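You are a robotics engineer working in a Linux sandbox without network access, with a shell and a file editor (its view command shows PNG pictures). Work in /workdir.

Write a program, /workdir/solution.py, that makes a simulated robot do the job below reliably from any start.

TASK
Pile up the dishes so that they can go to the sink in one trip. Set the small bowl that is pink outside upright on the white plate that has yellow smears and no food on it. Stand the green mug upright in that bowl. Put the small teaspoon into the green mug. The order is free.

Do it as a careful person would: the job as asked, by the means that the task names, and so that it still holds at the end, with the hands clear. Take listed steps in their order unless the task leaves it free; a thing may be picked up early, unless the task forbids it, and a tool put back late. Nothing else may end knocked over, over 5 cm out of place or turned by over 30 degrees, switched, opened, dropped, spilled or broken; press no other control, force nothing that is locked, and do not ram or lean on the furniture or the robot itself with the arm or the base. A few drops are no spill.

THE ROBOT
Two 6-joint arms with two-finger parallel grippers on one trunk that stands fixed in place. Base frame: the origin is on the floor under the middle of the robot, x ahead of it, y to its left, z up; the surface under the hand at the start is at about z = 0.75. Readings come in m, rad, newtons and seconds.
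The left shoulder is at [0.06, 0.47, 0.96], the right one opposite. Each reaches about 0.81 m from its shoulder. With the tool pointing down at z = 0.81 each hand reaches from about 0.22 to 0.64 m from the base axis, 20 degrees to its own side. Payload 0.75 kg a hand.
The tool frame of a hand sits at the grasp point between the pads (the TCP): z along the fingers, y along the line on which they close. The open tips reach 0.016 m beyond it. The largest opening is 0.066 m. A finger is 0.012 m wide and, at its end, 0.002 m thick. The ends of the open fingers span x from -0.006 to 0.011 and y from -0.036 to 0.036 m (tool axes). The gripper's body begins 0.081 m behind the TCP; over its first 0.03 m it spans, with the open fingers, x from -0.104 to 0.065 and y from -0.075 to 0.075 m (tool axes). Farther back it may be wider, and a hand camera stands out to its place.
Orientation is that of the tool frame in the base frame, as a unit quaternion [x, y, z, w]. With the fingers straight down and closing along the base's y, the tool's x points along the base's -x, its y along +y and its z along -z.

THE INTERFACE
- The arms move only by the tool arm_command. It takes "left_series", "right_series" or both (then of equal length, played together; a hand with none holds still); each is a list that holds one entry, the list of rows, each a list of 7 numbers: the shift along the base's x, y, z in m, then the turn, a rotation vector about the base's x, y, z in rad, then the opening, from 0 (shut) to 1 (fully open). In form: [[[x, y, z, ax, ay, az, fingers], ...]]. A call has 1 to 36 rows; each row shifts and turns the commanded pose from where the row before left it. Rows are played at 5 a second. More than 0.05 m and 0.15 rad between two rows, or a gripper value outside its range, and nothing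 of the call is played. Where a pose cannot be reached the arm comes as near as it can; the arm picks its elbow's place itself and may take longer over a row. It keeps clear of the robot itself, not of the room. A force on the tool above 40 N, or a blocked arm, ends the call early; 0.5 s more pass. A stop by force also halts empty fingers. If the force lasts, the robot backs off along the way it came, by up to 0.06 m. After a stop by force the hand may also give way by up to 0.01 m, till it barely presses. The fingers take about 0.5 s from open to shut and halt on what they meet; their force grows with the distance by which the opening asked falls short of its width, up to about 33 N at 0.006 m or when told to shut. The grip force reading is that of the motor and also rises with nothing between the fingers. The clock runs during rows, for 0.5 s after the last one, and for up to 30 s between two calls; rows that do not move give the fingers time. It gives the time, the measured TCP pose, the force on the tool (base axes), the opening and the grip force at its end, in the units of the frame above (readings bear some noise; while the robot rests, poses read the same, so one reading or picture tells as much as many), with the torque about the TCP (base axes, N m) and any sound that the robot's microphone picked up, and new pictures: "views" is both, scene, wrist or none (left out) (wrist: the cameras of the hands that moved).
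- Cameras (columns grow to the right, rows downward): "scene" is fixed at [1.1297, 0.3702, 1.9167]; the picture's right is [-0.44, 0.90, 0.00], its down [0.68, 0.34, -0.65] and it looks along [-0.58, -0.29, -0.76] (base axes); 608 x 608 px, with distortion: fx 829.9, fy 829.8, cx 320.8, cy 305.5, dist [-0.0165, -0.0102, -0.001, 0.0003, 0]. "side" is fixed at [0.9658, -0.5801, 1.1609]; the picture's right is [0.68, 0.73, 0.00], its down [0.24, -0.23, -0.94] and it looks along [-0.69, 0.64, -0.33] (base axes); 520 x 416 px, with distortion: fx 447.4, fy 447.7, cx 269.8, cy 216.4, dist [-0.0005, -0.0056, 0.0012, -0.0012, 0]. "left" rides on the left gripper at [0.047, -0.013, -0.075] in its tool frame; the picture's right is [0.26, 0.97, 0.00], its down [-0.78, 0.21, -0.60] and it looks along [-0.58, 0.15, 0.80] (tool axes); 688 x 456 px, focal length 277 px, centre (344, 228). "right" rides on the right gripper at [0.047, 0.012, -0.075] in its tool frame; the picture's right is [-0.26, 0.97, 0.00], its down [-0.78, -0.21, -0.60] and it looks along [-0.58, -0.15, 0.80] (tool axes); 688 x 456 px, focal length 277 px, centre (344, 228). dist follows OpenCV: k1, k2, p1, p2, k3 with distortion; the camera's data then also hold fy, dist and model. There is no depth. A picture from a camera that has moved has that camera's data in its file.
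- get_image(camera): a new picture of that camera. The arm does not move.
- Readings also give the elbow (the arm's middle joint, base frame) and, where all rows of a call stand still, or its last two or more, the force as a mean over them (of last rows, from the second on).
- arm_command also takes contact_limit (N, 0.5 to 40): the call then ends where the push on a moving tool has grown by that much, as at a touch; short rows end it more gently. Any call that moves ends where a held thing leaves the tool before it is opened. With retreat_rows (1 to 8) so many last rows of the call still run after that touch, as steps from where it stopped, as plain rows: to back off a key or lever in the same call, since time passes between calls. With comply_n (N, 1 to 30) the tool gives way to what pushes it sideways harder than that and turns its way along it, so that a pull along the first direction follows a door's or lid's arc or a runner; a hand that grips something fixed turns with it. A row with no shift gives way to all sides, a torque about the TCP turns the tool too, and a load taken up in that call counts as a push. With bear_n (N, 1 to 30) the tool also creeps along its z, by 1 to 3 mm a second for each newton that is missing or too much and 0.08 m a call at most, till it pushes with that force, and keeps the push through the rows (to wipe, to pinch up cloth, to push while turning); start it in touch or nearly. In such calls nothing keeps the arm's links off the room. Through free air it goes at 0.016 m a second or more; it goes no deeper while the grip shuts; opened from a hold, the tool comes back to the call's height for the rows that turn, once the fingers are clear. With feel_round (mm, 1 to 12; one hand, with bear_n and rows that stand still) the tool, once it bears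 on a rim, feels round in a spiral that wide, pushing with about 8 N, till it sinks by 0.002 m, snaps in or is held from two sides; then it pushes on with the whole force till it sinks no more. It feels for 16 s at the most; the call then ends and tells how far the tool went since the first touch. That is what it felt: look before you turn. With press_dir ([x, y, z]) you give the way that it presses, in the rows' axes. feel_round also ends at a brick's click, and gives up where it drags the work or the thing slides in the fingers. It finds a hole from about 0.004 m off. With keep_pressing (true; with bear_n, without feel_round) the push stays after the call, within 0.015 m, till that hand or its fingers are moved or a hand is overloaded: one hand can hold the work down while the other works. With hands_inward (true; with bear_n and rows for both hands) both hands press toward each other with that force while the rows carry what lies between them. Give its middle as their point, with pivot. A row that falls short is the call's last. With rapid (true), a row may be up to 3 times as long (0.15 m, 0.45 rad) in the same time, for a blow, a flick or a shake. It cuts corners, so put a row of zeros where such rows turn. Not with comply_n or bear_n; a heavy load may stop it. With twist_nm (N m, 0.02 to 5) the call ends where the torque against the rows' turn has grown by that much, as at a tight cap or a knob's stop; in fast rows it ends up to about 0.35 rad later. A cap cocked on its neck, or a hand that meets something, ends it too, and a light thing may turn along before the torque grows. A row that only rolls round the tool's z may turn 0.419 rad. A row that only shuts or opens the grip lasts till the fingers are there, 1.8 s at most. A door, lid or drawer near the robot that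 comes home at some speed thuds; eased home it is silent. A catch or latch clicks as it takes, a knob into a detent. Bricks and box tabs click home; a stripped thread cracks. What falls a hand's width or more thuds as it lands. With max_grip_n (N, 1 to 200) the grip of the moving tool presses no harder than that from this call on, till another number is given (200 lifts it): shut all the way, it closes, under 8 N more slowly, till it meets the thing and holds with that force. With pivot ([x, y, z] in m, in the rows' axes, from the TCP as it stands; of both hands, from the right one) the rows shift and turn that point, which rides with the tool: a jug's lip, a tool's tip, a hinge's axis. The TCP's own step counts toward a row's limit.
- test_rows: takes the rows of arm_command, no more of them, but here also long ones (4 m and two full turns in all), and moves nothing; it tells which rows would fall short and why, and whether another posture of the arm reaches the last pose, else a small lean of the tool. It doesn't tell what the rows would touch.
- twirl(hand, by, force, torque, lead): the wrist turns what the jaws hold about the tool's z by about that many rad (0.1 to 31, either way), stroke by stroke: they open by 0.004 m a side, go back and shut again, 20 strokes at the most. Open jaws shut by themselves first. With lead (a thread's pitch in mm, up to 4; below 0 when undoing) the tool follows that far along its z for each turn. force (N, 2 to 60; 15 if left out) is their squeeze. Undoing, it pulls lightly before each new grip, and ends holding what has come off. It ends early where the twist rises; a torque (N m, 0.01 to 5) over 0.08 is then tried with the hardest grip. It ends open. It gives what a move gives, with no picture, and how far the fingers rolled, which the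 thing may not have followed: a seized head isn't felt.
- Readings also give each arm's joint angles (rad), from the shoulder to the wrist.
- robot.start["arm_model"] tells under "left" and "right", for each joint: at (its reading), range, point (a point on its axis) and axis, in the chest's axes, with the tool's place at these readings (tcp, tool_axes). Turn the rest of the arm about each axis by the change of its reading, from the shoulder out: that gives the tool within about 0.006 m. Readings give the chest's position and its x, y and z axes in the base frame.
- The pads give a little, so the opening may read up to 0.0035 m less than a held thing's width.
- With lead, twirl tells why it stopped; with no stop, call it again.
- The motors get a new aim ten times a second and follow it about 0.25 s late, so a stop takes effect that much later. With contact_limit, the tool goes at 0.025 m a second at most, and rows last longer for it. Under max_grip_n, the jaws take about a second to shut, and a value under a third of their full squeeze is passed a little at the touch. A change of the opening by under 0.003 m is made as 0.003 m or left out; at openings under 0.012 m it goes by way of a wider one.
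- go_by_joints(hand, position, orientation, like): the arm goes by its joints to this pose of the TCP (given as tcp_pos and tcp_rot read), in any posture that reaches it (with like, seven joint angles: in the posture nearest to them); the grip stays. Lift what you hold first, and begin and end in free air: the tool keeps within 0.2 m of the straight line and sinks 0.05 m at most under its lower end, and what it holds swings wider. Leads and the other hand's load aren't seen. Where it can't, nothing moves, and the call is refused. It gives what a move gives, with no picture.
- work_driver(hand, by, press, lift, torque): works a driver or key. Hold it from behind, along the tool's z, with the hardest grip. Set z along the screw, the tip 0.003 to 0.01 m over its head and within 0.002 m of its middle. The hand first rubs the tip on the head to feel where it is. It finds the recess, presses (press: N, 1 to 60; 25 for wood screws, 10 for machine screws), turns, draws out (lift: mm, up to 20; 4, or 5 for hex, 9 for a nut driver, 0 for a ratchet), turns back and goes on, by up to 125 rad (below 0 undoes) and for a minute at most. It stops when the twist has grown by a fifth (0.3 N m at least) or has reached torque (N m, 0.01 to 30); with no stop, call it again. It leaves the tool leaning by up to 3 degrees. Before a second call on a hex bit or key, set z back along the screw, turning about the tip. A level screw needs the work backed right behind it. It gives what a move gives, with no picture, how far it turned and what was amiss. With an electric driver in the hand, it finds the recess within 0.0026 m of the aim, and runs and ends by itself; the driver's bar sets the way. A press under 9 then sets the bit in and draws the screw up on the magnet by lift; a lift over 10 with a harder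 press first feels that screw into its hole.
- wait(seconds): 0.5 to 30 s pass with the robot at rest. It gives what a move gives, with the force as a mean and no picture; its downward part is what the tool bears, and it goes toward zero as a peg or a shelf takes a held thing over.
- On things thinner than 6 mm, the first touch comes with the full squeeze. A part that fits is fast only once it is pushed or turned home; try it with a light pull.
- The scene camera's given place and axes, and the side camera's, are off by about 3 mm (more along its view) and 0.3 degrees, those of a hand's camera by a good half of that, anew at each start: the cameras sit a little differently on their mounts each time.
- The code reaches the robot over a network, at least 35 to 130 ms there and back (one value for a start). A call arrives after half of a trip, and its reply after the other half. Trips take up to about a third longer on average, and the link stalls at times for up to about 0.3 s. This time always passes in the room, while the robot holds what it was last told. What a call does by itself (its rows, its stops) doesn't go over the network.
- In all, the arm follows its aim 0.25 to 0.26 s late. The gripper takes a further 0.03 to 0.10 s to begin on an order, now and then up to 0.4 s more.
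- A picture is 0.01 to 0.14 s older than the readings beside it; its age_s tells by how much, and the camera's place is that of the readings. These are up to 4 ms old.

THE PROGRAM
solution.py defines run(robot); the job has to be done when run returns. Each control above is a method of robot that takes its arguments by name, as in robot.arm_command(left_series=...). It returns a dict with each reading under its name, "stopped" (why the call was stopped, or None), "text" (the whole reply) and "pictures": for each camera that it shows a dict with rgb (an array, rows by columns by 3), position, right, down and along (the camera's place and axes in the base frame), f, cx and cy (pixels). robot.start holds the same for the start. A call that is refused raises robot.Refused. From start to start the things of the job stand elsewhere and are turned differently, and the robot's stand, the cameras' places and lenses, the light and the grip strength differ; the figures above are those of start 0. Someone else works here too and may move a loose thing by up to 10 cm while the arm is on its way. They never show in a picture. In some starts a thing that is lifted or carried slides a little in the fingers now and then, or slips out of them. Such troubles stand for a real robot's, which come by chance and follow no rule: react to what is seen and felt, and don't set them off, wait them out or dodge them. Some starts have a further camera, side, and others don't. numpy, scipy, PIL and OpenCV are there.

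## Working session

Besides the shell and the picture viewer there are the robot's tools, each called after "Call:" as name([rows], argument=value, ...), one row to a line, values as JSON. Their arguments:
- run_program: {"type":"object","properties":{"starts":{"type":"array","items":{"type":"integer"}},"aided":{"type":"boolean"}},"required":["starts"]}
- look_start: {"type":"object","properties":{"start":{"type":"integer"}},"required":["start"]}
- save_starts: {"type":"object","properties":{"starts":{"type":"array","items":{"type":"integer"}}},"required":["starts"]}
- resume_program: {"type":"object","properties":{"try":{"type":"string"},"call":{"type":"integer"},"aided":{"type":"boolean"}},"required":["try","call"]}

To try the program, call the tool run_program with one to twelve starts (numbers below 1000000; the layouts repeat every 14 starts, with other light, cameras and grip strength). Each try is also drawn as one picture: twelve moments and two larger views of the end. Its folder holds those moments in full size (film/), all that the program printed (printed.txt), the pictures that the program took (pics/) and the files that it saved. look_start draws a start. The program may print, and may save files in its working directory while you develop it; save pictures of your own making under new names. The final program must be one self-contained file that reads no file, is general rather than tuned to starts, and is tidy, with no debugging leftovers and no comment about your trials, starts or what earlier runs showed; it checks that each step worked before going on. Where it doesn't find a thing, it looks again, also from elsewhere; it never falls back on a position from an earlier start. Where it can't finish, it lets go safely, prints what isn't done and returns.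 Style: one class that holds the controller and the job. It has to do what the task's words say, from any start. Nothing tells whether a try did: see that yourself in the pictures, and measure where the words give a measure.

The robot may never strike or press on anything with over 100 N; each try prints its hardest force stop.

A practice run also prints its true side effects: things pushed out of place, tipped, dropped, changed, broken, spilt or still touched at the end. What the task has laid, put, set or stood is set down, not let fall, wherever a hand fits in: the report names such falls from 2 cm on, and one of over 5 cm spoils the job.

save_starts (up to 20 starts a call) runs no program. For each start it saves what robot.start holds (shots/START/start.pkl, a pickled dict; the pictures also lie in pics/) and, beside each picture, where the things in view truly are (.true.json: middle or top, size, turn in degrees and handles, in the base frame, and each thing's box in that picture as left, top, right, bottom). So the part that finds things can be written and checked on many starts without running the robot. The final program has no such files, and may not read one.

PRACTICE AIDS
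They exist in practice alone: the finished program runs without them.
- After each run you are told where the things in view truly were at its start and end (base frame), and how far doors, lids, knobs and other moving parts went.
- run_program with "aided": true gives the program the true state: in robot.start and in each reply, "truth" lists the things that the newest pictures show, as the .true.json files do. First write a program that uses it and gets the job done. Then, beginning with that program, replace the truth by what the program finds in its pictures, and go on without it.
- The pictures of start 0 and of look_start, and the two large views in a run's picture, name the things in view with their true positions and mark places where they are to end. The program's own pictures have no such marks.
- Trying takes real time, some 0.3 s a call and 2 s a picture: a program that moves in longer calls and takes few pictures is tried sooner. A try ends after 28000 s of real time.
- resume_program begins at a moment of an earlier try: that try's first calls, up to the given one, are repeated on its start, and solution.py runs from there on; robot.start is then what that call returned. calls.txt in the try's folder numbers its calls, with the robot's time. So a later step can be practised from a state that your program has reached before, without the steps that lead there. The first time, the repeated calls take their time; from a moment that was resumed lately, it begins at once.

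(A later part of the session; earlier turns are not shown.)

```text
                                                                                                                                                                                                                                                                                                                                                                                                                                                                                                                                                                                                                                                                                                                                                                                                                                                                                                                                                                                                                                                                                                                                                                                                                                                                                                                                                                                                                                                                                                                                                                                                                                                                                                                                                                                                                                                                                                                                                                                                                                                                                                                                                                                                                                                                                                                                                                                                                           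                                                                                               
TILTS {'b': 0, 'p': 0, 'm': 5, 's': 60}
END calls 195 clock 284.7 cpu 21
```

```bash
cd /workdir && ls && cat build.sh && wc -l src/* && cp -r src bak/src_061 && cat show.sh chk.sh && tail -40 runs/061_start131/printed.txt
```

```text
bak
build.sh
chk.sh
dev_b1.py
dev_c1.py
dev_e1.py
dev_eq.py
dev_f1.py
dev_f2.py
dev_f3.py
dev_f4.py
dev_g1.py
dev_g2.py
dev_g3.py
dev_g4.py
dev_g5.py
dev_g6.py
dev_g7.py
dev_h1.py
dev_h2.py
dev_h3.py
dev_h4.py
dev_h5.py
dev_h6.py
dev_k1.py
dev_k2.py
dev_k3.py
dev_k4.py
dev_k5.py
dev_k6.py
dev_k7.py
dev_k8.py
dev_kin.py
dev_lib.py
dev_log.py
dev_m1.py
dev_m10.py
dev_m2.py
dev_m3.py
dev_m4.py
dev_m5.py
dev_m6.py
dev_m7.py
dev_m8.py
dev_m9.py
dev_n1.py
dev_n2.py
dev_n3.py
dev_p1.py
dev_p2.py
dev_p3.py
dev_p4.py
dev_p5.py
dev_p6.py
dev_p7.py
dev_plan.py
dev_plan2.py
dev_plan3.py
dev_plan4.py
dev_plan5.py
dev_q1.py
dev_r1.py
dev_r2.py
dev_s1.py
dev_s2.py
dev_s3.py
dev_s4.py
dev_s5.py
dev_s6.py
dev_s7.py
dev_s8.py
dev_s9.py
dev_show.py
dev_t1.py
dev_t2.py
dev_truth.py
dev_u1.py
dev_u2.py
dev_u3.py
dev_v1.py
dev_v2.py
dev_v3.py
dev_v4.py
dev_v5.py
dev_v6.py
dev_v7.py
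dev_view.py
dev_vis.py
dev_w.py
dev_w1.py
dev_w2.py
dev_w3.py
dev_x1.py
dev_x2.py
dev_y1.py
dev_y2.py
dev_y3.py
dev_y4.py
edit.py
mkexp.py
pics
runs
shots
show.sh
slips.sh
solution.py
src
start0
viz
#!/bin/sh
cd /workdir
case "$1" in
final) cat src/[a-d]_*.py > solution.py;;
exp) cat src/[a-d]_*.py src/z_dev.py src/y_exp.py > solution.py;;
*) cat src/[a-d]_*.py src/z_dev.py > solution.py;;
esac
python -c "import ast;ast.parse(open('solution.py').read())" && wc -l solution.py
   151 src/a_head.py
   570 src/b_vision.py
   238 src/c_arms.py
   877 src/d_job.py
    28 src/y_drop.txt
    20 src/y_exp.py
   118 src/z_dev.py
  2002 total
#!/bin/sh
# show.sh RUN FROM WIDTH : compact printed log
f=$(ls -d /workdir/runs/$1*|head -1)/printed.txt
tail -n +${2:-1} $f | grep -v '^    ' | sed -E 's/ p \([^)]*\)(\[[^]]*\])?//; s/0\.([0-9]{3})/.\1/g; s/ e\[[^]]*\] r\[[^]]*\]//; s/ look//' | cut -c1-${3:-150}
#!/bin/sh
# troubles, stops and shortfalls of a run
cd /workdir
grep -H -E "Trouble|STOPPED|Not done|Traceback" runs/$1_*/printed.txt | sed 's/runs.//; s/.printed.txt//' | cut -c1-150
python - $1 <<'P'
import pickle,glob,re,sys
for f in sorted(glob.glob(f'runs/{sys.argv[1]}_*/log.pkl')):
    log,snaps=pickle.load(open(f,'rb'))
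    hits=[(n,k[:5],re.sub(r'row \d+:? ?','',v)[:70]) for n,name,kw,rep in log for k,v in rep.items() if 'out of reach' in k]
    if hits: print(f[5:-8],len(hits),hits[:2])
P
UNDONE ['bowl', 'mug', 'spoon']
Trouble: no hand can bring the mug to the bowl
27 44s SURVEY m (0.439 0.085 0.750 t0)[5 -2 0 T0] p (0.390 -0.107 0.750 t0)[1 0 -0 T0] b (0.382 0.026 0.765 t38)[-2 0 -4 T38] s (0.624 -0.108 0.750 t0)[5 -0 0 T0]
UNDONE ['bowl', 'mug', 'spoon']
Trouble: no hand can bring the mug to the bowl
28 44s SURVEY m (0.439 0.085 0.750 t0)[5 -1 0 T0] p (0.390 -0.107 0.750 t0)[1 0 -0 T0] b (0.382 0.026 0.765 t38)[-1 0 -4 T38] s (0.624 -0.108 0.750 t0)[5 -0 0 T0]
UNDONE ['bowl', 'mug', 'spoon']
Trouble: no hand can bring the mug to the bowl
29 44s SURVEY m (0.439 0.085 0.750 t0)[5 -2 0 T0] p (0.390 -0.107 0.750 t0)[1 0 -0 T0] b (0.382 0.026 0.765 t38)[-1 0 -4 T38] s (0.624 -0.108 0.750 t0)[5 -0 0 T0]
UNDONE ['bowl', 'mug', 'spoon']
Trouble: no hand can bring the mug to the bowl
30 44s SURVEY m (0.439 0.085 0.750 t0)[5 -1 0 T0] p (0.390 -0.107 0.750 t0)[1 0 -0 T0] b (0.382 0.026 0.765 t38)[-1 0 -4 T38] s (0.624 -0.108 0.750 t0)[5 -0 0 T0]
UNDONE ['bowl', 'mug', 'spoon']
Trouble: no hand can bring the mug to the bowl
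31 44s SURVEY m (0.439 0.085 0.750 t0)[5 -2 0 T0] p (0.390 -0.107 0.750 t0)[1 0 -0 T0] b (0.379 0.026 0.761 t37)[-4 1 -8 T38] s (0.624 -0.108 0.750 t0)[5 -0 0 T0]
UNDONE ['bowl', 'mug', 'spoon']
Trouble: no hand can bring the mug to the bowl
32 44s SURVEY m (0.439 0.085 0.750 t0)[5 -1 0 T0] p (0.390 -0.107 0.750 t0)[1 0 -0 T0] b (0.382 0.026 0.765 t38)[-1 0 -4 T38] s (0.624 -0.108 0.750 t0)[5 -0 0 T0]
UNDONE ['bowl', 'mug', 'spoon']
Trouble: no hand can bring the mug to the bowl
33 44s SURVEY m (0.439 0.085 0.750 t0)[5 -1 0 T0] p (0.390 -0.107 0.750 t0)[1 0 -0 T0] b (0.379 0.027 0.761 t37)[-4 1 -8 T38] s (0.624 -0.109 0.750 t0)[5 -1 0 T0]
UNDONE ['bowl', 'mug', 'spoon']
Trouble: no hand can bring the mug to the bowl
34 44s SURVEY m (0.439 0.085 0.750 t0)[5 -2 0 T0] p (0.390 -0.107 0.750 t0)[1 0 -0 T0] b (0.382 0.026 0.765 t38)[-1 0 -4 T38] s (0.624 -0.108 0.750 t0)[5 -0 0 T0]
UNDONE ['bowl', 'mug', 'spoon']
Trouble: no hand can bring the mug to the bowl
35 44s SURVEY m (0.439 0.085 0.750 t0)[5 -1 0 T0] p (0.390 -0.107 0.750 t0)[1 0 -0 T0] b (0.382 0.026 0.765 t38)[-1 0 -4 T38] s (0.624 -0.108 0.750 t0)[5 -0 0 T0]
UNDONE ['bowl', 'mug', 'spoon']
Trouble: no hand can bring the mug to the bowl
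36 44s SURVEY m (0.439 0.085 0.750 t0)[5 -1 0 T0] p (0.390 -0.107 0.750 t0)[1 0 -0 T0] b (0.382 0.026 0.765 t38)[-2 0 -4 T38] s (0.624 -0.108 0.750 t0)[5 -0 0 T0]
UNDONE ['bowl', 'mug', 'spoon']
Trouble: no hand can bring the mug to the bowl
37 44s SURVEY m (0.439 0.085 0.750 t0)[5 -1 0 T0] p (0.390 -0.107 0.750 t0)[1 0 -0 T0] b (0.379 0.027 0.761 t37)[-4 1 -8 T38] s (0.624 -0.108 0.750 t0)[5 -0 0 T0]
UNDONE ['bowl', 'mug', 'spoon']
Not done: the bowl was not seen in its place on the plate.
Not done: the mug was not seen in its place in the bowl.
Not done: the spoon was not seen in its place in the mug.
                                                                                                                                                                                                                                                                                                                                                                                                                                                                                                                                                                                                                                                                                                                                                                                                                                                                                                                                                                                                                                                                                                                                                                                                                                                                                                                                                                                                                                                                                                                                                                                                                                                                                                                                                                                                                                                             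                                                                                                                                                                                                                                                                                                                                                                                                                                                                                                                                                                                                                                                                                                                                                                                                                                           
TILTS {'b': 38, 'p': 0, 'm': 0, 's': 0}
END calls 37 clock 43.8 cpu 29
```

```bash
cd /workdir && cat src/a_head.py src/c_arms.py
```

```text
"""Pile up the dishes: the pink bowl on the smeared plate, the green mug in the
bowl, the teaspoon in the mug.

Poses are 4x4 matrices in the base frame. A thing's frame has its origin under
its middle, z up, and x toward the mug's handle or the spoon's head.
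"""
from contextlib import suppress
from itertools import product
from types import SimpleNamespace

import cv2
import numpy as np
from scipy.linalg import block_diag
from scipy.ndimage import map_coordinates
from scipy.spatial.transform import Rotation

TABLE = 0.75
HANDS = ('left', 'right')
UP = np.array([0.0, 0.0, 1.0])
WORK_AREA = ((0.14, 0.86), (-0.66, 0.56))
SPOON_AREA = ((0.22, 0.8), (-0.55, 0.5))
LEVEL = (0.01, 0.01, 1e-5, 1e-5, 1e-5, 1e-5)

# The round things. Going outward over the rim, at radius `ring` and height
# `rim`, the picture turns to `colour`. `wall` lists heights and radii of the
# coloured outside.
ROUND = {
    'plate': SimpleNamespace(
        colour='dark', ring=0.0905, rim=0.0245, radius=0.0925, height=0.028, floor=0.005, wall=None),
    'bowl': SimpleNamespace(
        colour='pink', ring=0.0655, rim=0.0605, radius=0.0675, height=0.062, floor=0.018,
        wall=np.array([[0.008, 0.031], [0.014, 0.040], [0.022, 0.048], [0.030, 0.055],
                       [0.040, 0.061], [0.050, 0.065], [0.061, 0.067]])),
    'mug': SimpleNamespace(
        colour='green', ring=0.0363, rim=0.0935, radius=0.039, height=0.095, floor=0.010,
        wall=np.array([[height, 0.038] for height in (0.003, 0.030, 0.050, 0.065, 0.080, 0.093)])),
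    'cup': SimpleNamespace(
        colour='dark', ring=0.038, rim=0.091, radius=0.042, height=0.095, wall=None),
}
# The teaspoon as it lies: place along it, half width and height.
SPOON = np.array([[-0.070, 0.0, 0.004], [-0.069, 0.003, 0.004], [-0.066, 0.0045, 0.004], [-0.060, 0.0047, 0.004],
                  [-0.045, 0.004, 0.005], [-0.010, 0.0028, 0.009], [0.016, 0.002, 0.013], [0.022, 0.003, 0.012],
                  [0.027, 0.008, 0.011], [0.034, 0.0125, 0.010], [0.045, 0.0145, 0.009], [0.057, 0.012, 0.009],
                  [0.066, 0.007, 0.010], [0.070, 0.0, 0.010]])
SPOON_HEAD = np.array([0.045, 0.0, 0.009])
# The mug turned end for end.
MUG_FLIP = np.array([[1.0, 0.0, 0.0, 0.0], [0.0, -1.0, 0.0, 0.0], [0.0, 0.0, -1.0, 0.0965], [0.0, 0.0, 0.0, 1.0]])
# From this tilt on, in degrees, a dish has toppled.
TOPPLED = {'bowl': 10, 'mug': 30}
# The middle of the mug's handle, as distance from the axis and height.
HANDLE = np.array([[0.044, 0.078], [0.052, 0.081], [0.061, 0.078], [0.068, 0.069], [0.0715, 0.058],
                   [0.070, 0.046], [0.065, 0.035], [0.057, 0.026], [0.047, 0.019]])


# ------------------------------------------------------------------ geometry

def pose(position=(0.0, 0.0, 0.0), rotation=None):
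    """Poses from positions and rotation matrices; both may be stacks."""
    position = np.asarray(position, float)
    rotation = np.eye(3) if rotation is None else np.asarray(rotation, float)
    out = np.zeros(np.broadcast_shapes(position.shape[:-1], rotation.shape[:-2]) + (4, 4))
    out[..., :3, :3], out[..., :3, 3], out[..., 3, 3] = rotation, position, 1.0
    return out


def turn(vector):
    """Rotation matrices from rotation vectors."""
    vector = np.asarray(vector, float)
    return Rotation.from_rotvec(vector.reshape(-1, 3)).as_matrix().reshape(vector.shape + (3,))


def about(axis, angle):
    """Rotation matrices about 'x', 'y' or 'z'."""
    return turn(np.asarray(angle, float)[..., None] * np.eye(3)['xyz'.index(axis)])


def turn_between(first, second):
    """The rotation vector, in base axes, that leads from one pose to another."""
    return Rotation.from_matrix(second[..., :3, :3] @ np.swapaxes(first[..., :3, :3], -1, -2)).as_rotvec()


def angle_between(first, second):
    return np.linalg.norm(turn_between(first, second), axis=-1)


def nudged(frame, change):
    """A pose shifted by change[:3] and turned about its origin by change[3:]."""
    change = np.asarray(change, float)
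    return pose(frame[..., :3, 3] + change[..., :3], turn(change[..., 3:]) @ frame[..., :3, :3])


def stepped(change):
    """Poses from shifts and from turns about x, then y, then z."""
    return pose(change[..., :3], about('z', change[..., 5]) @ about('y', change[..., 4]) @ about('x', change[..., 3]))


def shifted(frame, shift):
    return pose(frame[..., :3, 3] + shift, frame[..., :3, :3])


def placed(frame, points):
    """Points of a frame (or of a stack of frames) in base coordinates."""
    return points @ np.swapaxes(frame[..., :3, :3], -1, -2) + frame[..., None, :3, 3]


def unit(vector):
    return vector / (np.linalg.norm(vector, axis=-1, keepdims=True) + 1e-12)


def heading(angle):
    angle = np.asarray(angle, float)
    return np.stack([np.cos(angle), np.sin(angle), np.zeros_like(angle)], -1)


def grid(*axes):
    """All combinations of the given values, one per row."""
    return np.stack(np.meshgrid(*axes, indexing='ij'), -1).reshape(-1, len(axes))


def circle(count):
    return np.arange(count) * 2 * np.pi / count


def tilt_of(frame):
    return np.degrees(np.arccos(np.clip(frame[2, 2], -1, 1)))


def toppled(name, frame):
    return name in TOPPLED and tilt_of(frame) > TOPPLED[name]


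def lies_flat(frame):
    return np.abs(frame[..., 2, 2]) < 0.002


def middle_of(name, frame):
    return shifted(frame, ROUND[name].height / 2 * frame[..., :3, 2])


def yaw_of(frame):
    return np.arctan2(frame[1, 0], frame[0, 0])


def levelled(frame, height=TABLE):
    return pose((*frame[:2, 3], height), about('z', yaw_of(frame)))


def apart(first, second):
    """Level distance between the origins of two poses."""
    return np.linalg.norm(first[..., :2, 3] - second[..., :2, 3], axis=-1)



# ---------------------------------------------------------------------- arms

SHOULDER = {'left': np.array([0.06, 0.47, 0.96]), 'right': np.array([0.06, -0.47, 0.96])}
UPPER_ARM, FOREARM, HAND, FULL_GAP = np.array([0.0595, 0.0, 0.3]), 0.3, 0.2, 0.066
CAMERA = np.array([0.047, 0.0, -0.075])
MOST_STRAIN = 1.25
# Elbow angles below which friction can pass for a collision, and below which a dish cannot be lifted.
STRETCHED_ELBOW, LIFTING_ELBOW = 1.2, 0.8
PARKED = np.array([0.0, -0.55, 1.95, 0.0, 1.74, 0.0])


def forward(hand, joints):
    """Tool poses from the angles of waist, shoulder, elbow, forearm, wrist and hand."""
    waist, shoulder, elbow, roll, wrist, spin = np.moveaxis(joints, -1, 0)
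    forearm = about('z', waist) @ about('y', shoulder + elbow)
    tool = forearm @ about('z', roll) @ about('y', wrist) @ about('z', spin)
    return pose(SHOULDER[hand] + about('z', waist) @ about('y', shoulder) @ UPPER_ARM
                + FOREARM * forearm[..., 2] + HAND * tool[..., 2], tool)


def inverse(hand, tools):
    """Joint angles for tool poses, with the elbow up and the wrist bent down."""
    x, y, z = np.moveaxis(tools[..., :3, 3] - HAND * tools[..., :3, 2] - SHOULDER[hand], -1, 0)
    upper = np.linalg.norm(UPPER_ARM)
    span = np.clip(np.sqrt(x * x + y * y + z * z), 0.05, upper + FOREARM - 0.001)
    waist, slope = np.arctan2(y, x), np.arctan2(np.hypot(x, y), z)
    shoulder = (slope - np.arccos((upper ** 2 + span ** 2 - FOREARM ** 2) / (2 * upper * span))
                - np.arctan2(UPPER_ARM[0], UPPER_ARM[2]))
    forearm = slope + np.arccos((FOREARM ** 2 + span ** 2 - upper ** 2) / (2 * FOREARM * span))
    rest = np.swapaxes(about('z', waist) @ about('y', forearm), -1, -2) @ tools[..., :3, :3]
    return np.stack([waist, shoulder, forearm - shoulder, np.arctan2(rest[..., 1, 2], rest[..., 0, 2]),
                     np.arccos(np.clip(rest[..., 2, 2], -1, 1)), np.arctan2(rest[..., 2, 1], -rest[..., 2, 0])], -1)


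def wrist_reach(joints):
    """Level distance of the wrist from the shoulder."""
    shoulder, elbow = joints[..., 1], joints[..., 2]
    return UPPER_ARM[0] * np.cos(shoulder) + UPPER_ARM[2] * np.sin(shoulder) + FOREARM * np.sin(shoulder + elbow)


def strain(joints):
    """How near postures come to the arm's limits: 0 is easy, 1 is the most to be planned for."""
    waist, shoulder, elbow, roll, wrist, spin = np.moveaxis(joints, -1, 0)
    measures = ((np.abs(waist), 1.3, 1.7), (shoulder, 1.05, 1.18), (elbow, 0.8, 0.42), (np.abs(roll), 2.0, 2.7),
                (wrist, 0.6, 0.28), (wrist, 1.85, 2.05), (np.abs(spin), 2.3, 2.8), (wrist_reach(joints), 0.24, 0.17))
    return np.max([(value - easy) / (most - easy) for value, easy, most in measures], 0).clip(0)


def stretch(joints):
    """0 for a bent arm, 1 and more for one so straight that it is clumsy and its friction reads as a large force."""
    return np.maximum(1.0 - joints[..., 2], 0.0) / 0.4


def lead(joints, sliding):
    """How far the motors' aim lies beyond the joints, against sag and against
    friction in the way (-1 to 1) in which each joint last slid."""
    reach = wrist_reach(joints)
    beyond = np.array([0.004, 0.002, 0.005, 0.003, 0.003, 0.003]) * sliding
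    beyond[..., 1] += reach * (0.028 * sliding[..., 1] - 0.05)
    return beyond


def paced(hand, path, speed):
    """A joint path cut into steps of up to `speed` metres that begin and end gently."""
    steps = np.maximum(np.linalg.norm(np.diff(forward(hand, path)[:, :3, 3], axis=0), axis=1),
                       0.25 * np.abs(np.diff(path, axis=0)).max(1))
    way = np.r_[0.0, np.cumsum(steps * (1 + stretch(path[1:]) ** 2))]
    time = np.linspace(0, 1, int(1.5 * way[-1] / speed) + 3)
    return np.stack([np.interp(way[-1] * time ** 2 * (3 - 2 * time), way, joint) for joint in path.T], -1)


def stair(hand, path):
    """A joint path as legs on which shoulder and elbow first rise together and then sink together.
    In a stretched arm their friction reads as a large force only while they slide opposite ways."""
    if path[0, 2] < LIFTING_ELBOW - 0.08:
        return [path]
    last = np.argmax(np.r_[np.abs(path[:-1, 2] - path[0, 2]) > 0.2, True])
    first_part = path[np.r_[0, :last + 1]]
    top = first_part.copy()
    top[:, 1:3] = top[:, 1:3].min(0)
    top[0, 1:3] -= 0.04
    tools, turns = forward(hand, top), forward(hand, first_part)[:, :3, :3]
    top = inverse(hand, pose(tools[:, :3, 3] + HAND * (turns[..., 2] - tools[:, :3, 2]), turns))
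    return [np.r_[path[:1], top[:1]], top[:2], np.r_[top[1:], path[last:]]]


def straight(start, goal, count=12):
    """Poses on the straight way from one pose to another."""
    change = np.r_[goal[:3, 3] - start[:3, 3], turn_between(start, goal)]
    return nudged(start, np.linspace(0, 1, count)[:, None] * change)


# ------------------------------------------------------------ room and grasps

# The hand as points of the tool frame: its body with camera and wrist, and its fingers.
BODY = np.r_[grid(np.linspace(-0.104, 0.065, 5), np.linspace(-0.075, 0.075, 5), [-0.081]),
             grid((-0.104, 0.075), (-0.075, 0.075), [-0.115]), grid([0.06], (-0.03, 0.03), [-0.062]),
             grid((-0.05, 0.05), (-0.05, 0.05), [-0.2])]
FINGERS = np.r_[grid((-0.007, 0.007), (-0.025, 0.025), [0.016]), grid((-0.013, 0.013), (-0.036, 0.036), [-0.02]),
                grid((-0.02, 0.02), (-0.05, 0.05), [-0.055])]
TIPS = grid((-0.004, 0.004), (-0.5, 0.5), [0.016])
# Obstacles are upright cylinders: x, y, radius and height of the top.
TABLE_TOP = np.array([[0.0, 0.0, 9.0, TABLE]])
# The robot's own mast, and the platform on which its arms stand, with its straight edge at x = 0.2.
OWN_BODY = np.array([[0.0, 0.0, 0.07, 2.0], [-50.0, 0.0, 50.2, 0.85]])
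SUPPORT = {'bowl': 'plate', 'mug': 'bowl', 'spoon': 'mug'}
# A thing this near the middle of its support cannot be beside it.
ON_TOP = 0.085
# The mug's handle reaches over the bowl's rim, so the mug stands off the bowl's middle.
MUG_SEAT = pose((-0.0112, 0.0, 0.0))
MOST_MOVES = 12
HOLDING_GAP = 0.0007
# Places along the spoon at which it can be pinched, and how unsafe each is.
SPOON_PINCHES = ((-0.05, -0.041, -0.033, -0.024, -0.005, 0.045), (3.0, 1.5, 0.0, 0.7, 1.0, 5.0))
WIDEST_HOLD = {'bowl': 0.018, 'mug': 0.018, 'spoon': 0.034}
HOVER = {'bowl': 0.05, 'mug': 0.05, 'spoon': 0.028}
SIDE_ON_WEIGHT = {'bowl': 0.0, 'mug': 1.5, 'spoon': 3.0}
# Carried things keep this far above the others, so that they still pass if they slide in the fingers.
HEADROOM = {'bowl': 0.037, 'mug': 0.037, 'spoon': 0.022}
SLIDE = {'bowl': 0.005, 'mug': 0.011}
OPEN_GAP = {'bowl': 0.05, 'mug': 0.042, 'spoon': 0.042}


def cylinders(name, frame):
    """A thing as obstacles."""
    if name == 'spoon':
        parts = np.array([[along, 0.0, 0.014, 0.012] for along in (-0.06, -0.03, 0.0, 0.03, 0.058)])
    else:
        levels = ROUND[name].height * np.array((0.0, 0.5, 1.0) if toppled(name, frame) else [1.0])
        handle = [[0.06, 0.0, 0.088, 0.018]] if name == 'mug' else []
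        parts = np.array([[0.0, 0.0, level, ROUND[name].radius] for level in levels] + handle)
    tops = placed(frame, parts[:, :3])
    return np.c_[tops[:, :2], parts[:, 3], tops[:, 2] + parts[:, 3] * toppled(name, frame)]


def underside(name):
    """Points of a thing that meet an obstacle first."""
    if name == 'spoon':
        return spoon_points(SPOON[:, 0], (-1, 1))
    wall = wall_points(name, 14)[0].reshape(14, -1, 3)[:, ::3].reshape(-1, 3)
    return np.r_[wall, np.insert(HANDLE[3:], 1, 0.0, axis=1)] if name == 'mug' else wall


def gaps(points, obstacles):
    """How far points lie beside and above each obstacle."""
    beside = np.hypot(points[..., None, 0] - obstacles[:, 0], points[..., None, 1] - obstacles[:, 1]) - obstacles[:, 2]
    return beside, points[..., None, 2] - obstacles[:, 3]


def clearance(points, obstacles):
    """The least gap between each set of points and the obstacles."""
    return np.maximum(*gaps(points, obstacles)).min((-2, -1))


def rise_over(points, obstacles, margin):
    """How far each set of points has to rise to clear the obstacles by a margin."""
    beside, above = gaps(points, obstacles)
    return np.where(beside < margin, margin - above, 0.0).max((-2, -1)).clip(0)


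def ramped(rises, positions, slope=1.5):
    """Rises along a way, begun and ended early enough to be taken at a slope."""
    way = np.r_[0.0, np.cumsum(np.linalg.norm(np.diff(positions, axis=0), axis=1))]
    return (rises - slope * np.abs(way[:, None] - way)).max(1)


def grasps(name):
    """Ways to pinch a thing: tool poses in its frame before and after the fingers shut, and what each costs."""
    down = pose(rotation=about('y', np.pi))
    if name == 'spoon':
        # The light spoon turns into line with pads that come at it askew.
        along, skew, pitch, flip = grid(SPOON_PINCHES[0], np.radians(np.arange(-60, 61, 15)),
                                        np.radians(np.arange(-45, 46, 9)), (0.0, np.pi)).T
        pinch = pose(along[:, None] * (1, 0, 0) + 0.002 * UP)
        tools = pose(rotation=about('y', pitch) @ about('z', flip)) @ down @ pose((0.0, 0.0, -0.016))
        risks = ((pitch / 0.8) ** 2 + (skew / 0.45) ** 2 * np.where(along > -0.02, 3, 1) + (skew / 0.88) ** 10
                 + np.interp(along, *SPOON_PINCHES))
        return pinch @ pose(rotation=about('z', skew)) @ tools, pinch @ tools, risks
    slants = np.radians([10, 20, 30, 35, 40, 45, 50, 54, 58, 62])
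    sides = circle(24) if name == 'bowl' else circle(24)[4:-3]
    side, pitch, flip = grid(sides, np.r_[0, slants, -slants], (0.0, np.pi)).T
    # The more the fingers slant along the curved wall, the less deep they can lie flat on it.
    lean, deepest = (np.radians(20), 0.014) if name == 'bowl' else (0.0, 0.02)
    depth = np.minimum(deepest, np.interp(np.degrees(np.abs(pitch)), (25, 40, 50, 55), (0.02, 0.013, 0.007, 0.005)))
    rim = pose((ROUND[name].radius - 0.002, 0.0, ROUND[name].height), about('y', lean) @ about('z', np.pi / 2))
    pinch = pose(-depth[:, None] * UP, about('y', pitch) @ about('z', flip))
    tools = pose(rotation=about('z', side)) @ rim @ pinch @ down
    return tools, tools, (pitch / 0.7) ** 2 + (pitch / 0.7) ** 8


def hangs(name, frames):
    """Whether this is the spoon and has its head down at these poses."""
    return (name == 'spoon') & (frames[..., 2, 0] < -0.5)


def overlap(name, hold):
    """How far the fingertips reach down over a dish's rim."""
    return ROUND[name].height - placed(hold, TIPS * (1, 0, 1))[:, 2].mean() if name in ROUND else 0.0


def way_out(name, frames):
    """The way in which open fingers come clear of a thing: upward, and out of the opening of a toppled dish."""
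    return unit(UP + frames[..., :3, 2] * (name in ROUND))


def raised(tools, distance, way):
    """Tool poses moved the given way as far as it lies within the plane between the pads."""
    closing = tools[..., :3, 1]
    return shifted(tools, distance * unit(way - closing * (closing * way).sum(-1, keepdims=True)))


def standing_off(tools, way):
    """Where the hand stands to look at what it is about to take or has let go."""
    return shifted(raised(tools, 0.03, way), -0.04 * tools[..., :3, 2])


def pushes(frame):
    """Ways to swing the lying mug round by pushing one end toward the handle's side, to which it cannot roll.
    For each, the motion of the fingertips and of the mug, step by step."""
    end, angle = grid((-1.0, 1.0), (0.6, 1.1, 1.6)).T
    middle, along, across = middle_of('mug', frame)[:3, 3], end[:, None] * frame[:3, 2], unit(frame[:3, 0] * (1, 1, 0))
    pivots = pose(middle - 0.045 * along)[:, None]
    sense, angles = np.cross(along, across)[:, 2:], np.linspace(-0.28, angle, 12, axis=1)
    tips, mugs = (pivots @ pose(rotation=about('z', sense * turns)) @ np.linalg.inv(pivots)
                  for turns in (angles, angles.clip(0)))
    return tips @ pose(middle + 0.03 * along - 0.047 * across - 0.014 * UP)[:, None], mugs


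def resting_poses(name, support):
    """The poses in which a thing may be left on or in its support."""
    turns = pose(support[:3, 3] + ROUND[SUPPORT[name]].floor * support[:3, 2], about('z', circle(24)))
    if name != 'spoon':
        return turns @ MUG_SEAT if name == 'mug' else turns
    leans = np.radians([-18, 18])
    head_down = pose(np.c_[0.016 * np.sign(leans), 0 * leans, 0 * leans], about('y', np.pi / 2 - leans))
    return (turns[:, None] @ head_down @ pose(-SPOON[-1] * (1, 0, 1))).reshape(-1, 4, 4)
```

```bash
cd /workdir && sed -n 1,440p src/d_job.py
```

```text
# ------------------------------------------------------------------- the job

class DishPiler:
    """Sees the dishes, moves the arms and does the job.

    A step that does not go as expected raises RuntimeError; the hand then lets
    go safely and the job goes on from a fresh look at the table.
    """

    def __init__(self, robot):
        self.robot = robot
        self.joints, self.gap = {}, {}
        self.take_readings(robot.start)
        self.sliding = {hand: np.zeros(6) for hand in HANDS}
        self.beyond = {hand: lead(self.joints[hand], self.sliding[hand]) for hand in HANDS}
        self.opening = {hand: 1.0 for hand in HANDS}
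        # Where each tool truly is beside its reading, how sure that is, and in which posture it was found.
        self.error = {hand: np.r_[-0.006 * UP, 0.0, 0.0, 0.0] for hand in HANDS}
        self.doubt = {hand: np.diag(np.square([0.008] * 3 + [0.04] * 3)) for hand in HANDS}
        self.checked_at = dict(self.joints)
        self.checks = {hand: [(self.joints[hand], self.error[hand], self.doubt[hand])] for hand in HANDS}
        self.casts = {}
        self.things = {}
        self.backdrop, self.clutter = None, OWN_BODY
        self.handle_votes = np.zeros((2, 72))
        self.held, self.tried, self.way_out = None, [], UP
        self.spoon_put = False
        self.spoon_found, self.false_spoons = None, []
        self.vain_searches, self.reseatings = 0, 0

    # ---- motion

    def take_readings(self, reply):
        """Note the six joints that move, in the axes of `forward`, and the fingers' gap."""
        for hand, side in zip(HANDS, (-1, 1)):
            angles = np.delete(reply[hand + '_joint angles'], 2)
            self.joints[hand] = angles * (side, 1, 1, side, 1, side)
            self.gap[hand] = reply[hand + '_finger_gap']

    def tool(self, hand):
        """Where the tool truly is."""
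        return nudged(forward(hand, self.joints[hand]), self.error[hand])

    def solve(self, hand, tools):
        """The joint angles at which the tool truly is at these poses."""
        return inverse(hand, nudged(tools, -self.error[hand]))

    def send(self, hand, moves, openings=None):
        """Play rows. False if they were cut short by a force."""
        rows = np.c_[moves, np.full(len(moves), self.opening[hand]) if openings is None else openings]
        for part in np.array_split(rows, (len(rows) + 35) // 36):
            reply = self.robot.arm_command(**{hand + '_series': [part.tolist()]})
            self.take_readings(reply)
            if reply['stopped']:
                self.beyond[hand] = np.zeros(6)
                if 'force' in reply['stopped']:
                    return False
                raise RuntimeError(f'the {hand} arm was stopped: {reply["stopped"]}')
        return True

    def set_gap(self, hand, gap, sink=0.0):
        """Open or shut the fingers gently, while the tool sinks by the given depth."""
        self.opening[hand] = gap / FULL_GAP
        for depth in (sink, sink / 2, 0.0):
            moves = np.outer((0.5, 0.5, 0.0, 0.0, 0.0), np.r_[-depth * UP, 0.0, 0.0, 0.0])
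            openings = np.linspace(min(self.gap[hand] / FULL_GAP, 1.0), self.opening[hand], 5)[[1, 2, 3, 4, 4]]
            if self.send(hand, moves, openings):
                return
        raise RuntimeError(f'the {hand} fingers are held up')

    def follow(self, hand, path, speed):
        """Go along a joint path, with the aim ahead of the joints by their sag and friction."""
        path = np.vstack([self.joints[hand], path])
        heavy = self.held and self.held.name in ROUND and stretch(path[0]) > 0 and path[:, 1].min() < path[0, 1] - 0.005
        legs = stair(hand, path) if heavy else [path]
        for _ in range(6):
            path = np.concatenate([paced(hand, leg, speed) for leg in legs])
            sliding = [self.sliding[hand]]
            for step in np.diff(path, axis=0):
                sliding.append(np.clip(sliding[-1] + step / 0.002, -1, 1))
            beyond = np.vstack([self.beyond[hand], lead(path, np.array(sliding))[1:]])
            self.sliding[hand], self.beyond[hand] = sliding[-1], beyond[-1]
            aims = forward(hand, path + beyond)
            moves = np.c_[np.diff(aims[:, :3, 3], axis=0), turn_between(aims[:-1], aims[1:])]
            pieces = np.maximum(np.linalg.norm(moves[:, :3], axis=1) / 0.048,
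                                np.linalg.norm(moves[:, 3:], axis=1) / 0.145).astype(int) + 1
            if self.send(hand, np.repeat(moves / pieces[:, None], pieces, axis=0)):
                return
            # Only in a stretched arm can such a force be mere friction.
            if self.joints[hand][2] > STRETCHED_ELBOW:
                break
            reached = np.linalg.norm(path[:-1] - self.joints[hand], axis=1).argmin()
            legs = stair(hand, np.vstack([self.joints[hand], path[reached + 1:]]))
        raise RuntimeError(f'the {hand} arm is held up')

    def settle(self, hand, goal, tolerance=0.003):
        """Make up for what the soft joints have fallen short of a goal."""
        tolerance += 0.003 * stretch(self.joints[hand])
        for _ in range(3):
            tool = self.tool(hand)
            if max(np.linalg.norm((goal - tool)[:3, 3]), 0.12 * angle_between(tool, goal)) < tolerance:
                return
            errors = self.solve(hand, goal) - self.joints[hand]
            self.follow(hand, self.joints[hand] + errors * (np.abs(errors) > 0.002), 0.015)

    def smooth(self, path):
        """Whether a joint path keeps within the arm's limits and has no jump."""
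        return strain(path).max() < MOST_STRAIN and np.abs(np.diff(path, axis=0)).max() < 0.6

    def glide(self, hand, goal, speed=0.015, tolerance=0.003):
        """Move the tool along a straight line."""
        path = self.solve(hand, straight(self.tool(hand), goal))
        if not self.smooth(path):
            raise RuntimeError(f'the {hand} arm cannot go straight there')
        self.follow(hand, path, speed)
        self.settle(hand, goal, tolerance)

    def travel(self, hand, goal):
        """Swing to a posture, raised by the shoulder over all that stands on the table."""
        path = np.linspace(self.joints[hand], goal, 40)
        points = np.r_[BODY, FINGERS]
        obstacles = np.r_[self.obstacles()[1:], TABLE_TOP]
        if self.held:
            points = np.r_[points, placed(self.held.pose, underside(self.held.name))]
        else:
            obstacles[-1, 3] += 0.1
        tools = forward(hand, path)
        far = (np.linalg.norm(tools[:, :3, 3] - tools[[0, -1], None, :3, 3], axis=-1).max(1) > 0.05).any()
        lifted = path.copy()
        for _ in range(4 * far):
            tools = nudged(forward(hand, lifted), self.error[hand])
            rises = ramped(rise_over(placed(tools, points), obstacles, 0.04), tools[:, :3, 3])
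            lifted[:, 1] -= rises / np.maximum(np.linalg.norm((tools[:, :3, 3] - SHOULDER[hand])[:, :2], axis=1), 0.3)
        self.follow(hand, np.vstack([lifted, goal]), 0.02 if self.held else 0.04)

    def swing(self, hand, goal):
        """Travel to a tool pose, going by the check of the hand that was made in the most similar posture."""
        joints = self.solve(hand, goal)
        checks = self.checks[hand][1:] or self.checks[hand]
        nearest = min(checks, key=lambda check: np.linalg.norm((check[0] - joints) * (1, 1, 1, 1, 1, 0.2)))
        self.checked_at[hand], self.error[hand], self.doubt[hand] = nearest
        joints = self.solve(hand, goal)
        if strain(joints) > MOST_STRAIN:
            raise RuntimeError(f'the {hand} arm does not reach that far')
        self.travel(hand, joints)

    def park(self, hand):
        if np.abs(self.joints[hand] - PARKED).max() > 0.1:
            self.travel(hand, PARKED)

    def land(self, hand, expected, beyond):
        """Lower the tool in short steps till it is borne, or is `beyond` the height at which it should be.
        The push that builds up is taken off again. Gives how far above that height the tool ends."""
        heights = [self.tool(hand)[2, 3]]
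        while heights[-1] > expected - beyond:
            self.follow(hand, self.solve(hand, shifted(self.tool(hand), -0.004 * UP)), 0.01)
            heights.append(self.tool(hand)[2, 3])
            steps = 2 if heights[-1] < expected + 0.007 else 4
            if len(heights) > steps and (sunk := heights[-1 - steps] - heights[-1]) < 0.0015 * steps:
                self.send(hand, np.r_[(0.004 * steps - sunk) * UP, 0.0, 0.0, 0.0][None])
                break
        return heights[-1] - expected

    # ---- seeing

    def snap(self, camera):
        picture = self.robot.get_image(camera=camera)['pictures'][camera]
        view = make_view(picture, self.casts.get(camera), camera in HANDS)
        self.casts[camera] = view.cast
        if camera in HANDS:
            view.mount = np.linalg.inv(forward(camera, self.joints[camera])) @ view.camera
            view.camera = self.tool(camera) @ view.mount
        return view

    def standing(self):
        """The round things that are not in the hand, uppermost first."""
        return {name: self.things[name] for name in ('mug', 'bowl', 'plate')
                if name in self.things and not (self.held and self.held.name == name)}

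    def stacked(self, name):
        """Whether a thing is on or in its support at all."""
        support = self.standing().get(SUPPORT.get(name))
        return support is not None and name in self.things and apart(self.things[name], support) < ON_TOP

    def seated(self, name):
        """Whether this is the mug and it stands in the bowl, where it can rock."""
        return name == 'mug' and self.stacked(name) and not toppled(name, self.things[name])

    def uncovered(self, view, name):
        """A view without what stands or is held in front of a round thing."""
        order = ['mug', 'bowl', 'plate']
        if self.seated(name):
            view = within_bowl(view, self.things['bowl'])
        if self.held and self.held.name in order:
            order.insert(0, order.pop(order.index(self.held.name)))
        return behind(view, {other: self.things[other] for other in order[:order.index(name)] if other in self.things})

    def freedom(self, name, spread):
        """Spreads of a standing thing's pose; a mug in the bowl may lean."""
        if lies_flat(self.things[name]):
            return np.array([spread, spread, 1e-5, 1e-5, 1e-5, 0.05])
        if toppled(name, self.things[name]):
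            return np.array([0.004, 0.004, 0.004, 0.08, 0.08, 0.08])
        if self.seated(name):
            return np.array([0.002, 0.002, 0.001, 0.04, 0.04, 1e-5])
        return np.array([spread, spread, 1e-5, 1e-5, 1e-5, 1e-5])

    def relocate(self, view, name, area, least):
        """Search an area for a round thing and note its place; False if it does not show there."""
        view = self.uncovered(view, name)
        found = [frame for frame, score in find_round(view, name, area) if score > least]
        if name == 'plate':
            # The bowl hides the smears once it is on the plate.
            bowl = self.standing().get('bowl')
            found = [frame for frame in found
                     if bowl is not None and apart(frame, bowl) < ON_TOP or smeared(view, frame)]
        if not found:
            return False
        known = self.things.get(name, found[0])
        self.things[name] = found[0] @ pose(rotation=about('z', yaw_of(known) - yaw_of(found[0])))
        if name == 'mug' and apart(known, found[0]) > (0.08 if self.stacked(name) else 0.01):
            self.handle_votes[:] = 0.0
        return True

    def seated_mug(self, *views):
        """How the mug leans in the bowl, where it can only rock about its middle,
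        and whether the views clearly favour that over the pose noted so far."""
        noted = self.things['mug']
        seat = pose(self.things['bowl'][:3, 3] + ROUND['bowl'].floor * UP, about('z', yaw_of(noted))) @ MUG_SEAT
        views = [self.uncovered(view, 'mug') for view in views]
        found = rocked(views, 'mug', seat, np.diag(np.square([0.002, 0.002, 0.001, 0.2, 0.2, 1e-5])))
        scores = joint_evidence(views, 'mug', np.stack([found, noted]), 4)
        return found, scores[0] > max(scores[1] + 0.1, 0.45)

    def rest_on_support(self, view, name):
        """Slide a thing along the line of sight to the height of what it stands on, and fit it there."""
        if self.seated(name):
            self.things[name] = self.seated_mug(view)[0]
        else:
            frame = self.things[name]
            height = TABLE + ROUND['plate'].floor * self.stacked(name)
            sight = view.camera[:3, 3] - frame[:3, 3]
            self.things[name] = shifted(frame, sight * (height - frame[2, 3]) / sight[2])
        self.things[name] = refined(self.uncovered(view, name), name, self.things[name], self.freedom(name, 0.01))[0]

    def note_toppled(self, view, name):
        """Note a dish as leaning or lying if a view bears that out far better than its noted pose."""
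        noted = merit(self.uncovered(view, name), name, self.things[name]) if name in self.things else 0.0
        if noted > 0.85:
            return
        for frame, score in find_toppled(view if name == 'mug' else self.uncovered(view, name), name):
            propped = clearance(placed(frame, underside(name)) - UP, self.obstacles(name, 'spoon')) < 0
            if toppled(name, frame) and (lies_flat(frame) or propped) and score > max(noted + 0.3, 0.8):
                self.things[name] = frame
                self.handle_votes *= name != 'mug'
                return

    def refit_leaning(self, scene, wrist):
        """Fit the dishes that may lean to both views. How high a toppled one lies shows only in the two together."""
        for name, frame in self.standing().items():
            if self.seated(name):
                found, favoured = self.seated_mug(scene, wrist)
                self.things[name] = found if favoured else frame
            elif toppled(name, frame) and not lies_flat(frame):
                depth = np.r_[0.015 * unit(scene.camera[:3, 3] - frame[:3, 3]), 0.0, 0.0, 0.0]
                prior = np.diag(np.square([0.003] * 3 + [0.15] * 3)) + np.outer(depth, depth)
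                self.things[name] = rocked([self.uncovered(view, name) for view in (scene, wrist)], name, frame, prior)

    def note_handle(self, view):
        """Turn the mug's frame toward where the views so far show its handle.
        The handle sits nearer to the opening, and so it also tells the ends of a toppled mug apart."""
        ends = self.things['mug'] @ np.stack([np.eye(4), MUG_FLIP])
        votes = self.handle_votes + [handle_evidence(view, end) for end in ends]
        smoothed = sum(np.roll(votes, step, 1) for step in (-1, 0, 0, 1))
        if lies_flat(ends[0]):
            # The mug has rolled till its handle touches the table.
            smoothed -= 8 * np.abs((ends[:, None] @ pose(rotation=about('z', circle(72))))[..., 2, 0] + 0.44)
        end, best = divmod(smoothed[:1 + toppled('mug', ends[0])].argmax(), 72)
        self.handle_votes = np.stack([np.roll(votes[end], -best), np.roll(votes[1 - end], best)])
        self.things['mug'] = ends[end] @ pose(rotation=about('z', circle(72)[best]))

    def note_spoon(self, view, area, least=0.5):
        """Note the most spoon-like thing in an area that has not turned out to be something else."""
        for frame, score in find_spoons(behind(view, self.standing(), 4), area):
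            fresh = all(np.abs(frame - false).max() > 0.15 or apart(frame, false) > 0.01 for false in self.false_spoons)
            if score > least and fresh:
                self.things['spoon'] = self.spoon_found = frame
                return True
        return False

    def survey(self):
        """Find everything on the table with both arms out of the way."""
        for hand in HANDS:
            self.park(hand)
        view = self.snap('scene')
        for name in ('mug', 'bowl', 'plate'):
            known = self.things.get(name)
            if known is not None and self.relocate(view, name, around(known, 0.04), 0.15):
                continue
            if not self.relocate(view, name, WORK_AREA, 0.2):
                self.things.pop(name, None)
        for name in reversed(self.standing()):
            self.rest_on_support(view, name)
        for name in ('mug', 'bowl'):
            self.note_toppled(view, name)
        if 'mug' in self.things:
            self.note_handle(view)

        clutter, free = find_clutter(behind(view, self.standing(), 4))
        self.backdrop, self.clutter = view, np.r_[OWN_BODY, clutter]
        known = self.things.pop('spoon', None)
        if not self.note_spoon(free, SPOON_AREA) and known is not None and not self.spoon_put:
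            self.note_spoon(free, around(known, 0.07), 0.2)

    def track_moved(self, scene):
        """Find anew the standing things that the scene picture does not show in their places."""
        for name, frame in self.standing().items():
            if self.seated(name) or toppled(name, frame) or shows(self.uncovered(scene, name), name, frame):
                continue
            if self.relocate(scene, name, around(frame, 0.13), 0.3):
                self.rest_on_support(scene, name)

    def slide_in_hand(self, wrist):
        """How the held dish has shifted in the fingers, as the hand's camera shows it, and the prior for that."""
        held = self.held
        upward = forward(held.hand, self.joints[held.hand])[2, :3]
        sinking = np.r_[-upward * (1, 0, 1) * SLIDE[held.name], 0.0, 0.0, 0.0]
        prior = np.diag(np.square([0.003, 0.002, 0.003, 0.08, 0.08, 0.05])) + np.outer(sinking, sinking)

        def score(slides, slack):
            return evidence(wrist, held.name, nudged(np.eye(4), slides) @ held.pose, slack, wrist.mount)

        return searched(score, np.zeros(6), prior), prior

    def grown_doubt(self, hand):
        """The covariance of the hand's error, which grows with the way gone since the last check."""
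        moved = np.abs(self.joints[hand] - self.checked_at[hand]).max()
        shift, twist = min(0.001 + 0.006 * moved, 0.006), min(0.01 + 0.03 * moved, 0.035)
        return self.doubt[hand] + np.diag(np.square([shift] * 3 + [twist] * 3))

    def sightings(self, views, names):
        """Which of these round things show at their noted poses in which of the views."""
        candidates = [(name, self.uncovered(view, name)) for view in views for name in names]
        return [(name, view) for name, view in candidates if shows(view, name, self.things[name], slack=4)]

    def look(self, hand):
        """Fit the hand's true pose, what it holds and what stands around to the scene picture
        and the hand's own. Gives both views and the names of the round things that they bear out."""
        scene, wrist = self.snap('scene'), self.snap(hand)
        read, error, doubt = forward(hand, self.joints[hand]), self.error[hand], self.grown_doubt(hand)
        held = self.held if self.held and self.held.name in ROUND else None

        # First roughly, one unknown after the other.
        background = wrist
        if held:
            slide, in_hand = self.slide_in_hand(wrist)
            self.things[held.name] = nudged(read, error) @ nudged(np.eye(4), slide) @ held.pose
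            background = behind(wrist, {held.name: self.things[held.name]}, 4)
        self.track_moved(scene)
        standing = self.standing()

        def agreement(errors, slack):
            cameras = nudged(read, errors) @ wrist.mount
            return sum(evidence(background, name, np.broadcast_to(frame, cameras.shape), slack, cameras)
                       for name, frame in standing.items())

        rough = searched(agreement, error, doubt)
        wrist.camera = background.camera = nudged(read, rough) @ wrist.mount
        self.refit_leaning(scene, background)
        standing = self.standing()
        if held:
            self.things[held.name] = nudged(read, rough) @ nudged(np.eye(4), slide) @ held.pose
        names = list(standing) + ([held.name] if held else [])
        seen = self.sightings((scene, wrist), names)

        # Then all together: six unknowns each for the hand, the standing things and the slide.
        def state(x):
            tool = nudged(read, error + x[:6])
            frames = {name: nudged(frame, change)
                      for (name, frame), change in zip(standing.items(), x[6:].reshape(-1, 6))}
            if held:
                frames[held.name] = tool @ nudged(np.eye(4), x[-6:]) @ held.pose
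            return frames, tool @ wrist.mount

        def drawn(x):
            frames, camera = state(x)
            return [(view, name, frames[name], camera if view.on_hand else view.camera) for name, view in seen]

        if seen:
            priors = [doubt] + [np.diag(self.freedom(name, 0.003) ** 2) for name in standing]
            information = np.linalg.inv(block_diag(*priors, *([in_hand] if held else [])))
            x = np.r_[rough - error, np.zeros(6 * len(standing)), slide if held else []]
            x, covariance = fit_outlines(drawn, x, information, (5, 4, 3, 2, 2))
            self.things.update(state(x)[0])
            check = self.joints[hand], error + x[:6], covariance[:6, :6]
            self.checked_at[hand], self.error[hand], self.doubt[hand] = check
            if any(view.on_hand and name in standing for name, view in seen):
                self.checks[hand].append(check)
            if held:
                held.pose = nudged(np.eye(4), x[-6:]) @ held.pose

        wrist.camera = self.tool(hand) @ wrist.mount
        seen = self.sightings((scene, wrist), names)
        for name, view in seen:
            if name == 'mug' and name in standing:
                self.note_handle(view)
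        return SimpleNamespace(scene=scene, wrist=wrist, names={name for name, _ in seen})

    # ---- planning

    def obstacles(self, *leave_out):
        """All that stands around as cylinders, without what is held or named."""
        leave_out += (self.held.name,) if self.held else ()
        return np.concatenate([self.clutter] + [cylinders(name, frame) for name, frame in self.things.items()
                                                if name not in leave_out])

    def turn_costs(self, name, frames):
        """What speaks against the way a thing is turned in its support. The spoon should lean away from
        the mug's handle, so as not to rock the mug, and across the scene picture, so that a swing shows."""
        costs = SIDE_ON_WEIGHT[name] * np.clip(1 - side_on(self.backdrop, frames) / 0.8, 0, 1) ** 2
        if name == 'spoon':
            costs += np.interp(unit(frames[:, :3, 0] * (1, 1, 0)) @ self.things['mug'][:3, 0], (0.15, 0.75), (1.5, 0.0))
        return costs * (frames[:, 2, 3] > TABLE + 0.018)

    def hold_costs(self, hand, name, frames, holds, most=1.0):
        """What it costs to hold a thing at each of these poses in each of these ways; inf where it can't be."""
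        tools = frames[:, None] @ holds
        hanging = hangs(name, frames)[:, None]
        rise = 0.033 + HEADROOM[name] + 0.1 * hanging + 0.025 * (name == 'mug') * (frames[:, 2:3, 3] > TABLE + 0.015)
        stages = np.stack([tools, standing_off(tools, way_out(name, frames)[:, None]),
                           shifted(tools, rise[..., None] * UP)])
        joints = self.solve(hand, stages)
        strains = strain(joints).max(0)
        usable = (strains < most) & (np.ptp(joints, axis=0).max(-1) < 1.0)
        if name == 'spoon':
            usable &= ~hanging | (placed(holds, 0.016 * UP[None])[:, 0, 0] < -0.008)
        else:
            on_table = ((frames[:, 2, 3] < TABLE + 0.003) | lies_flat(frames))[:, None]
```

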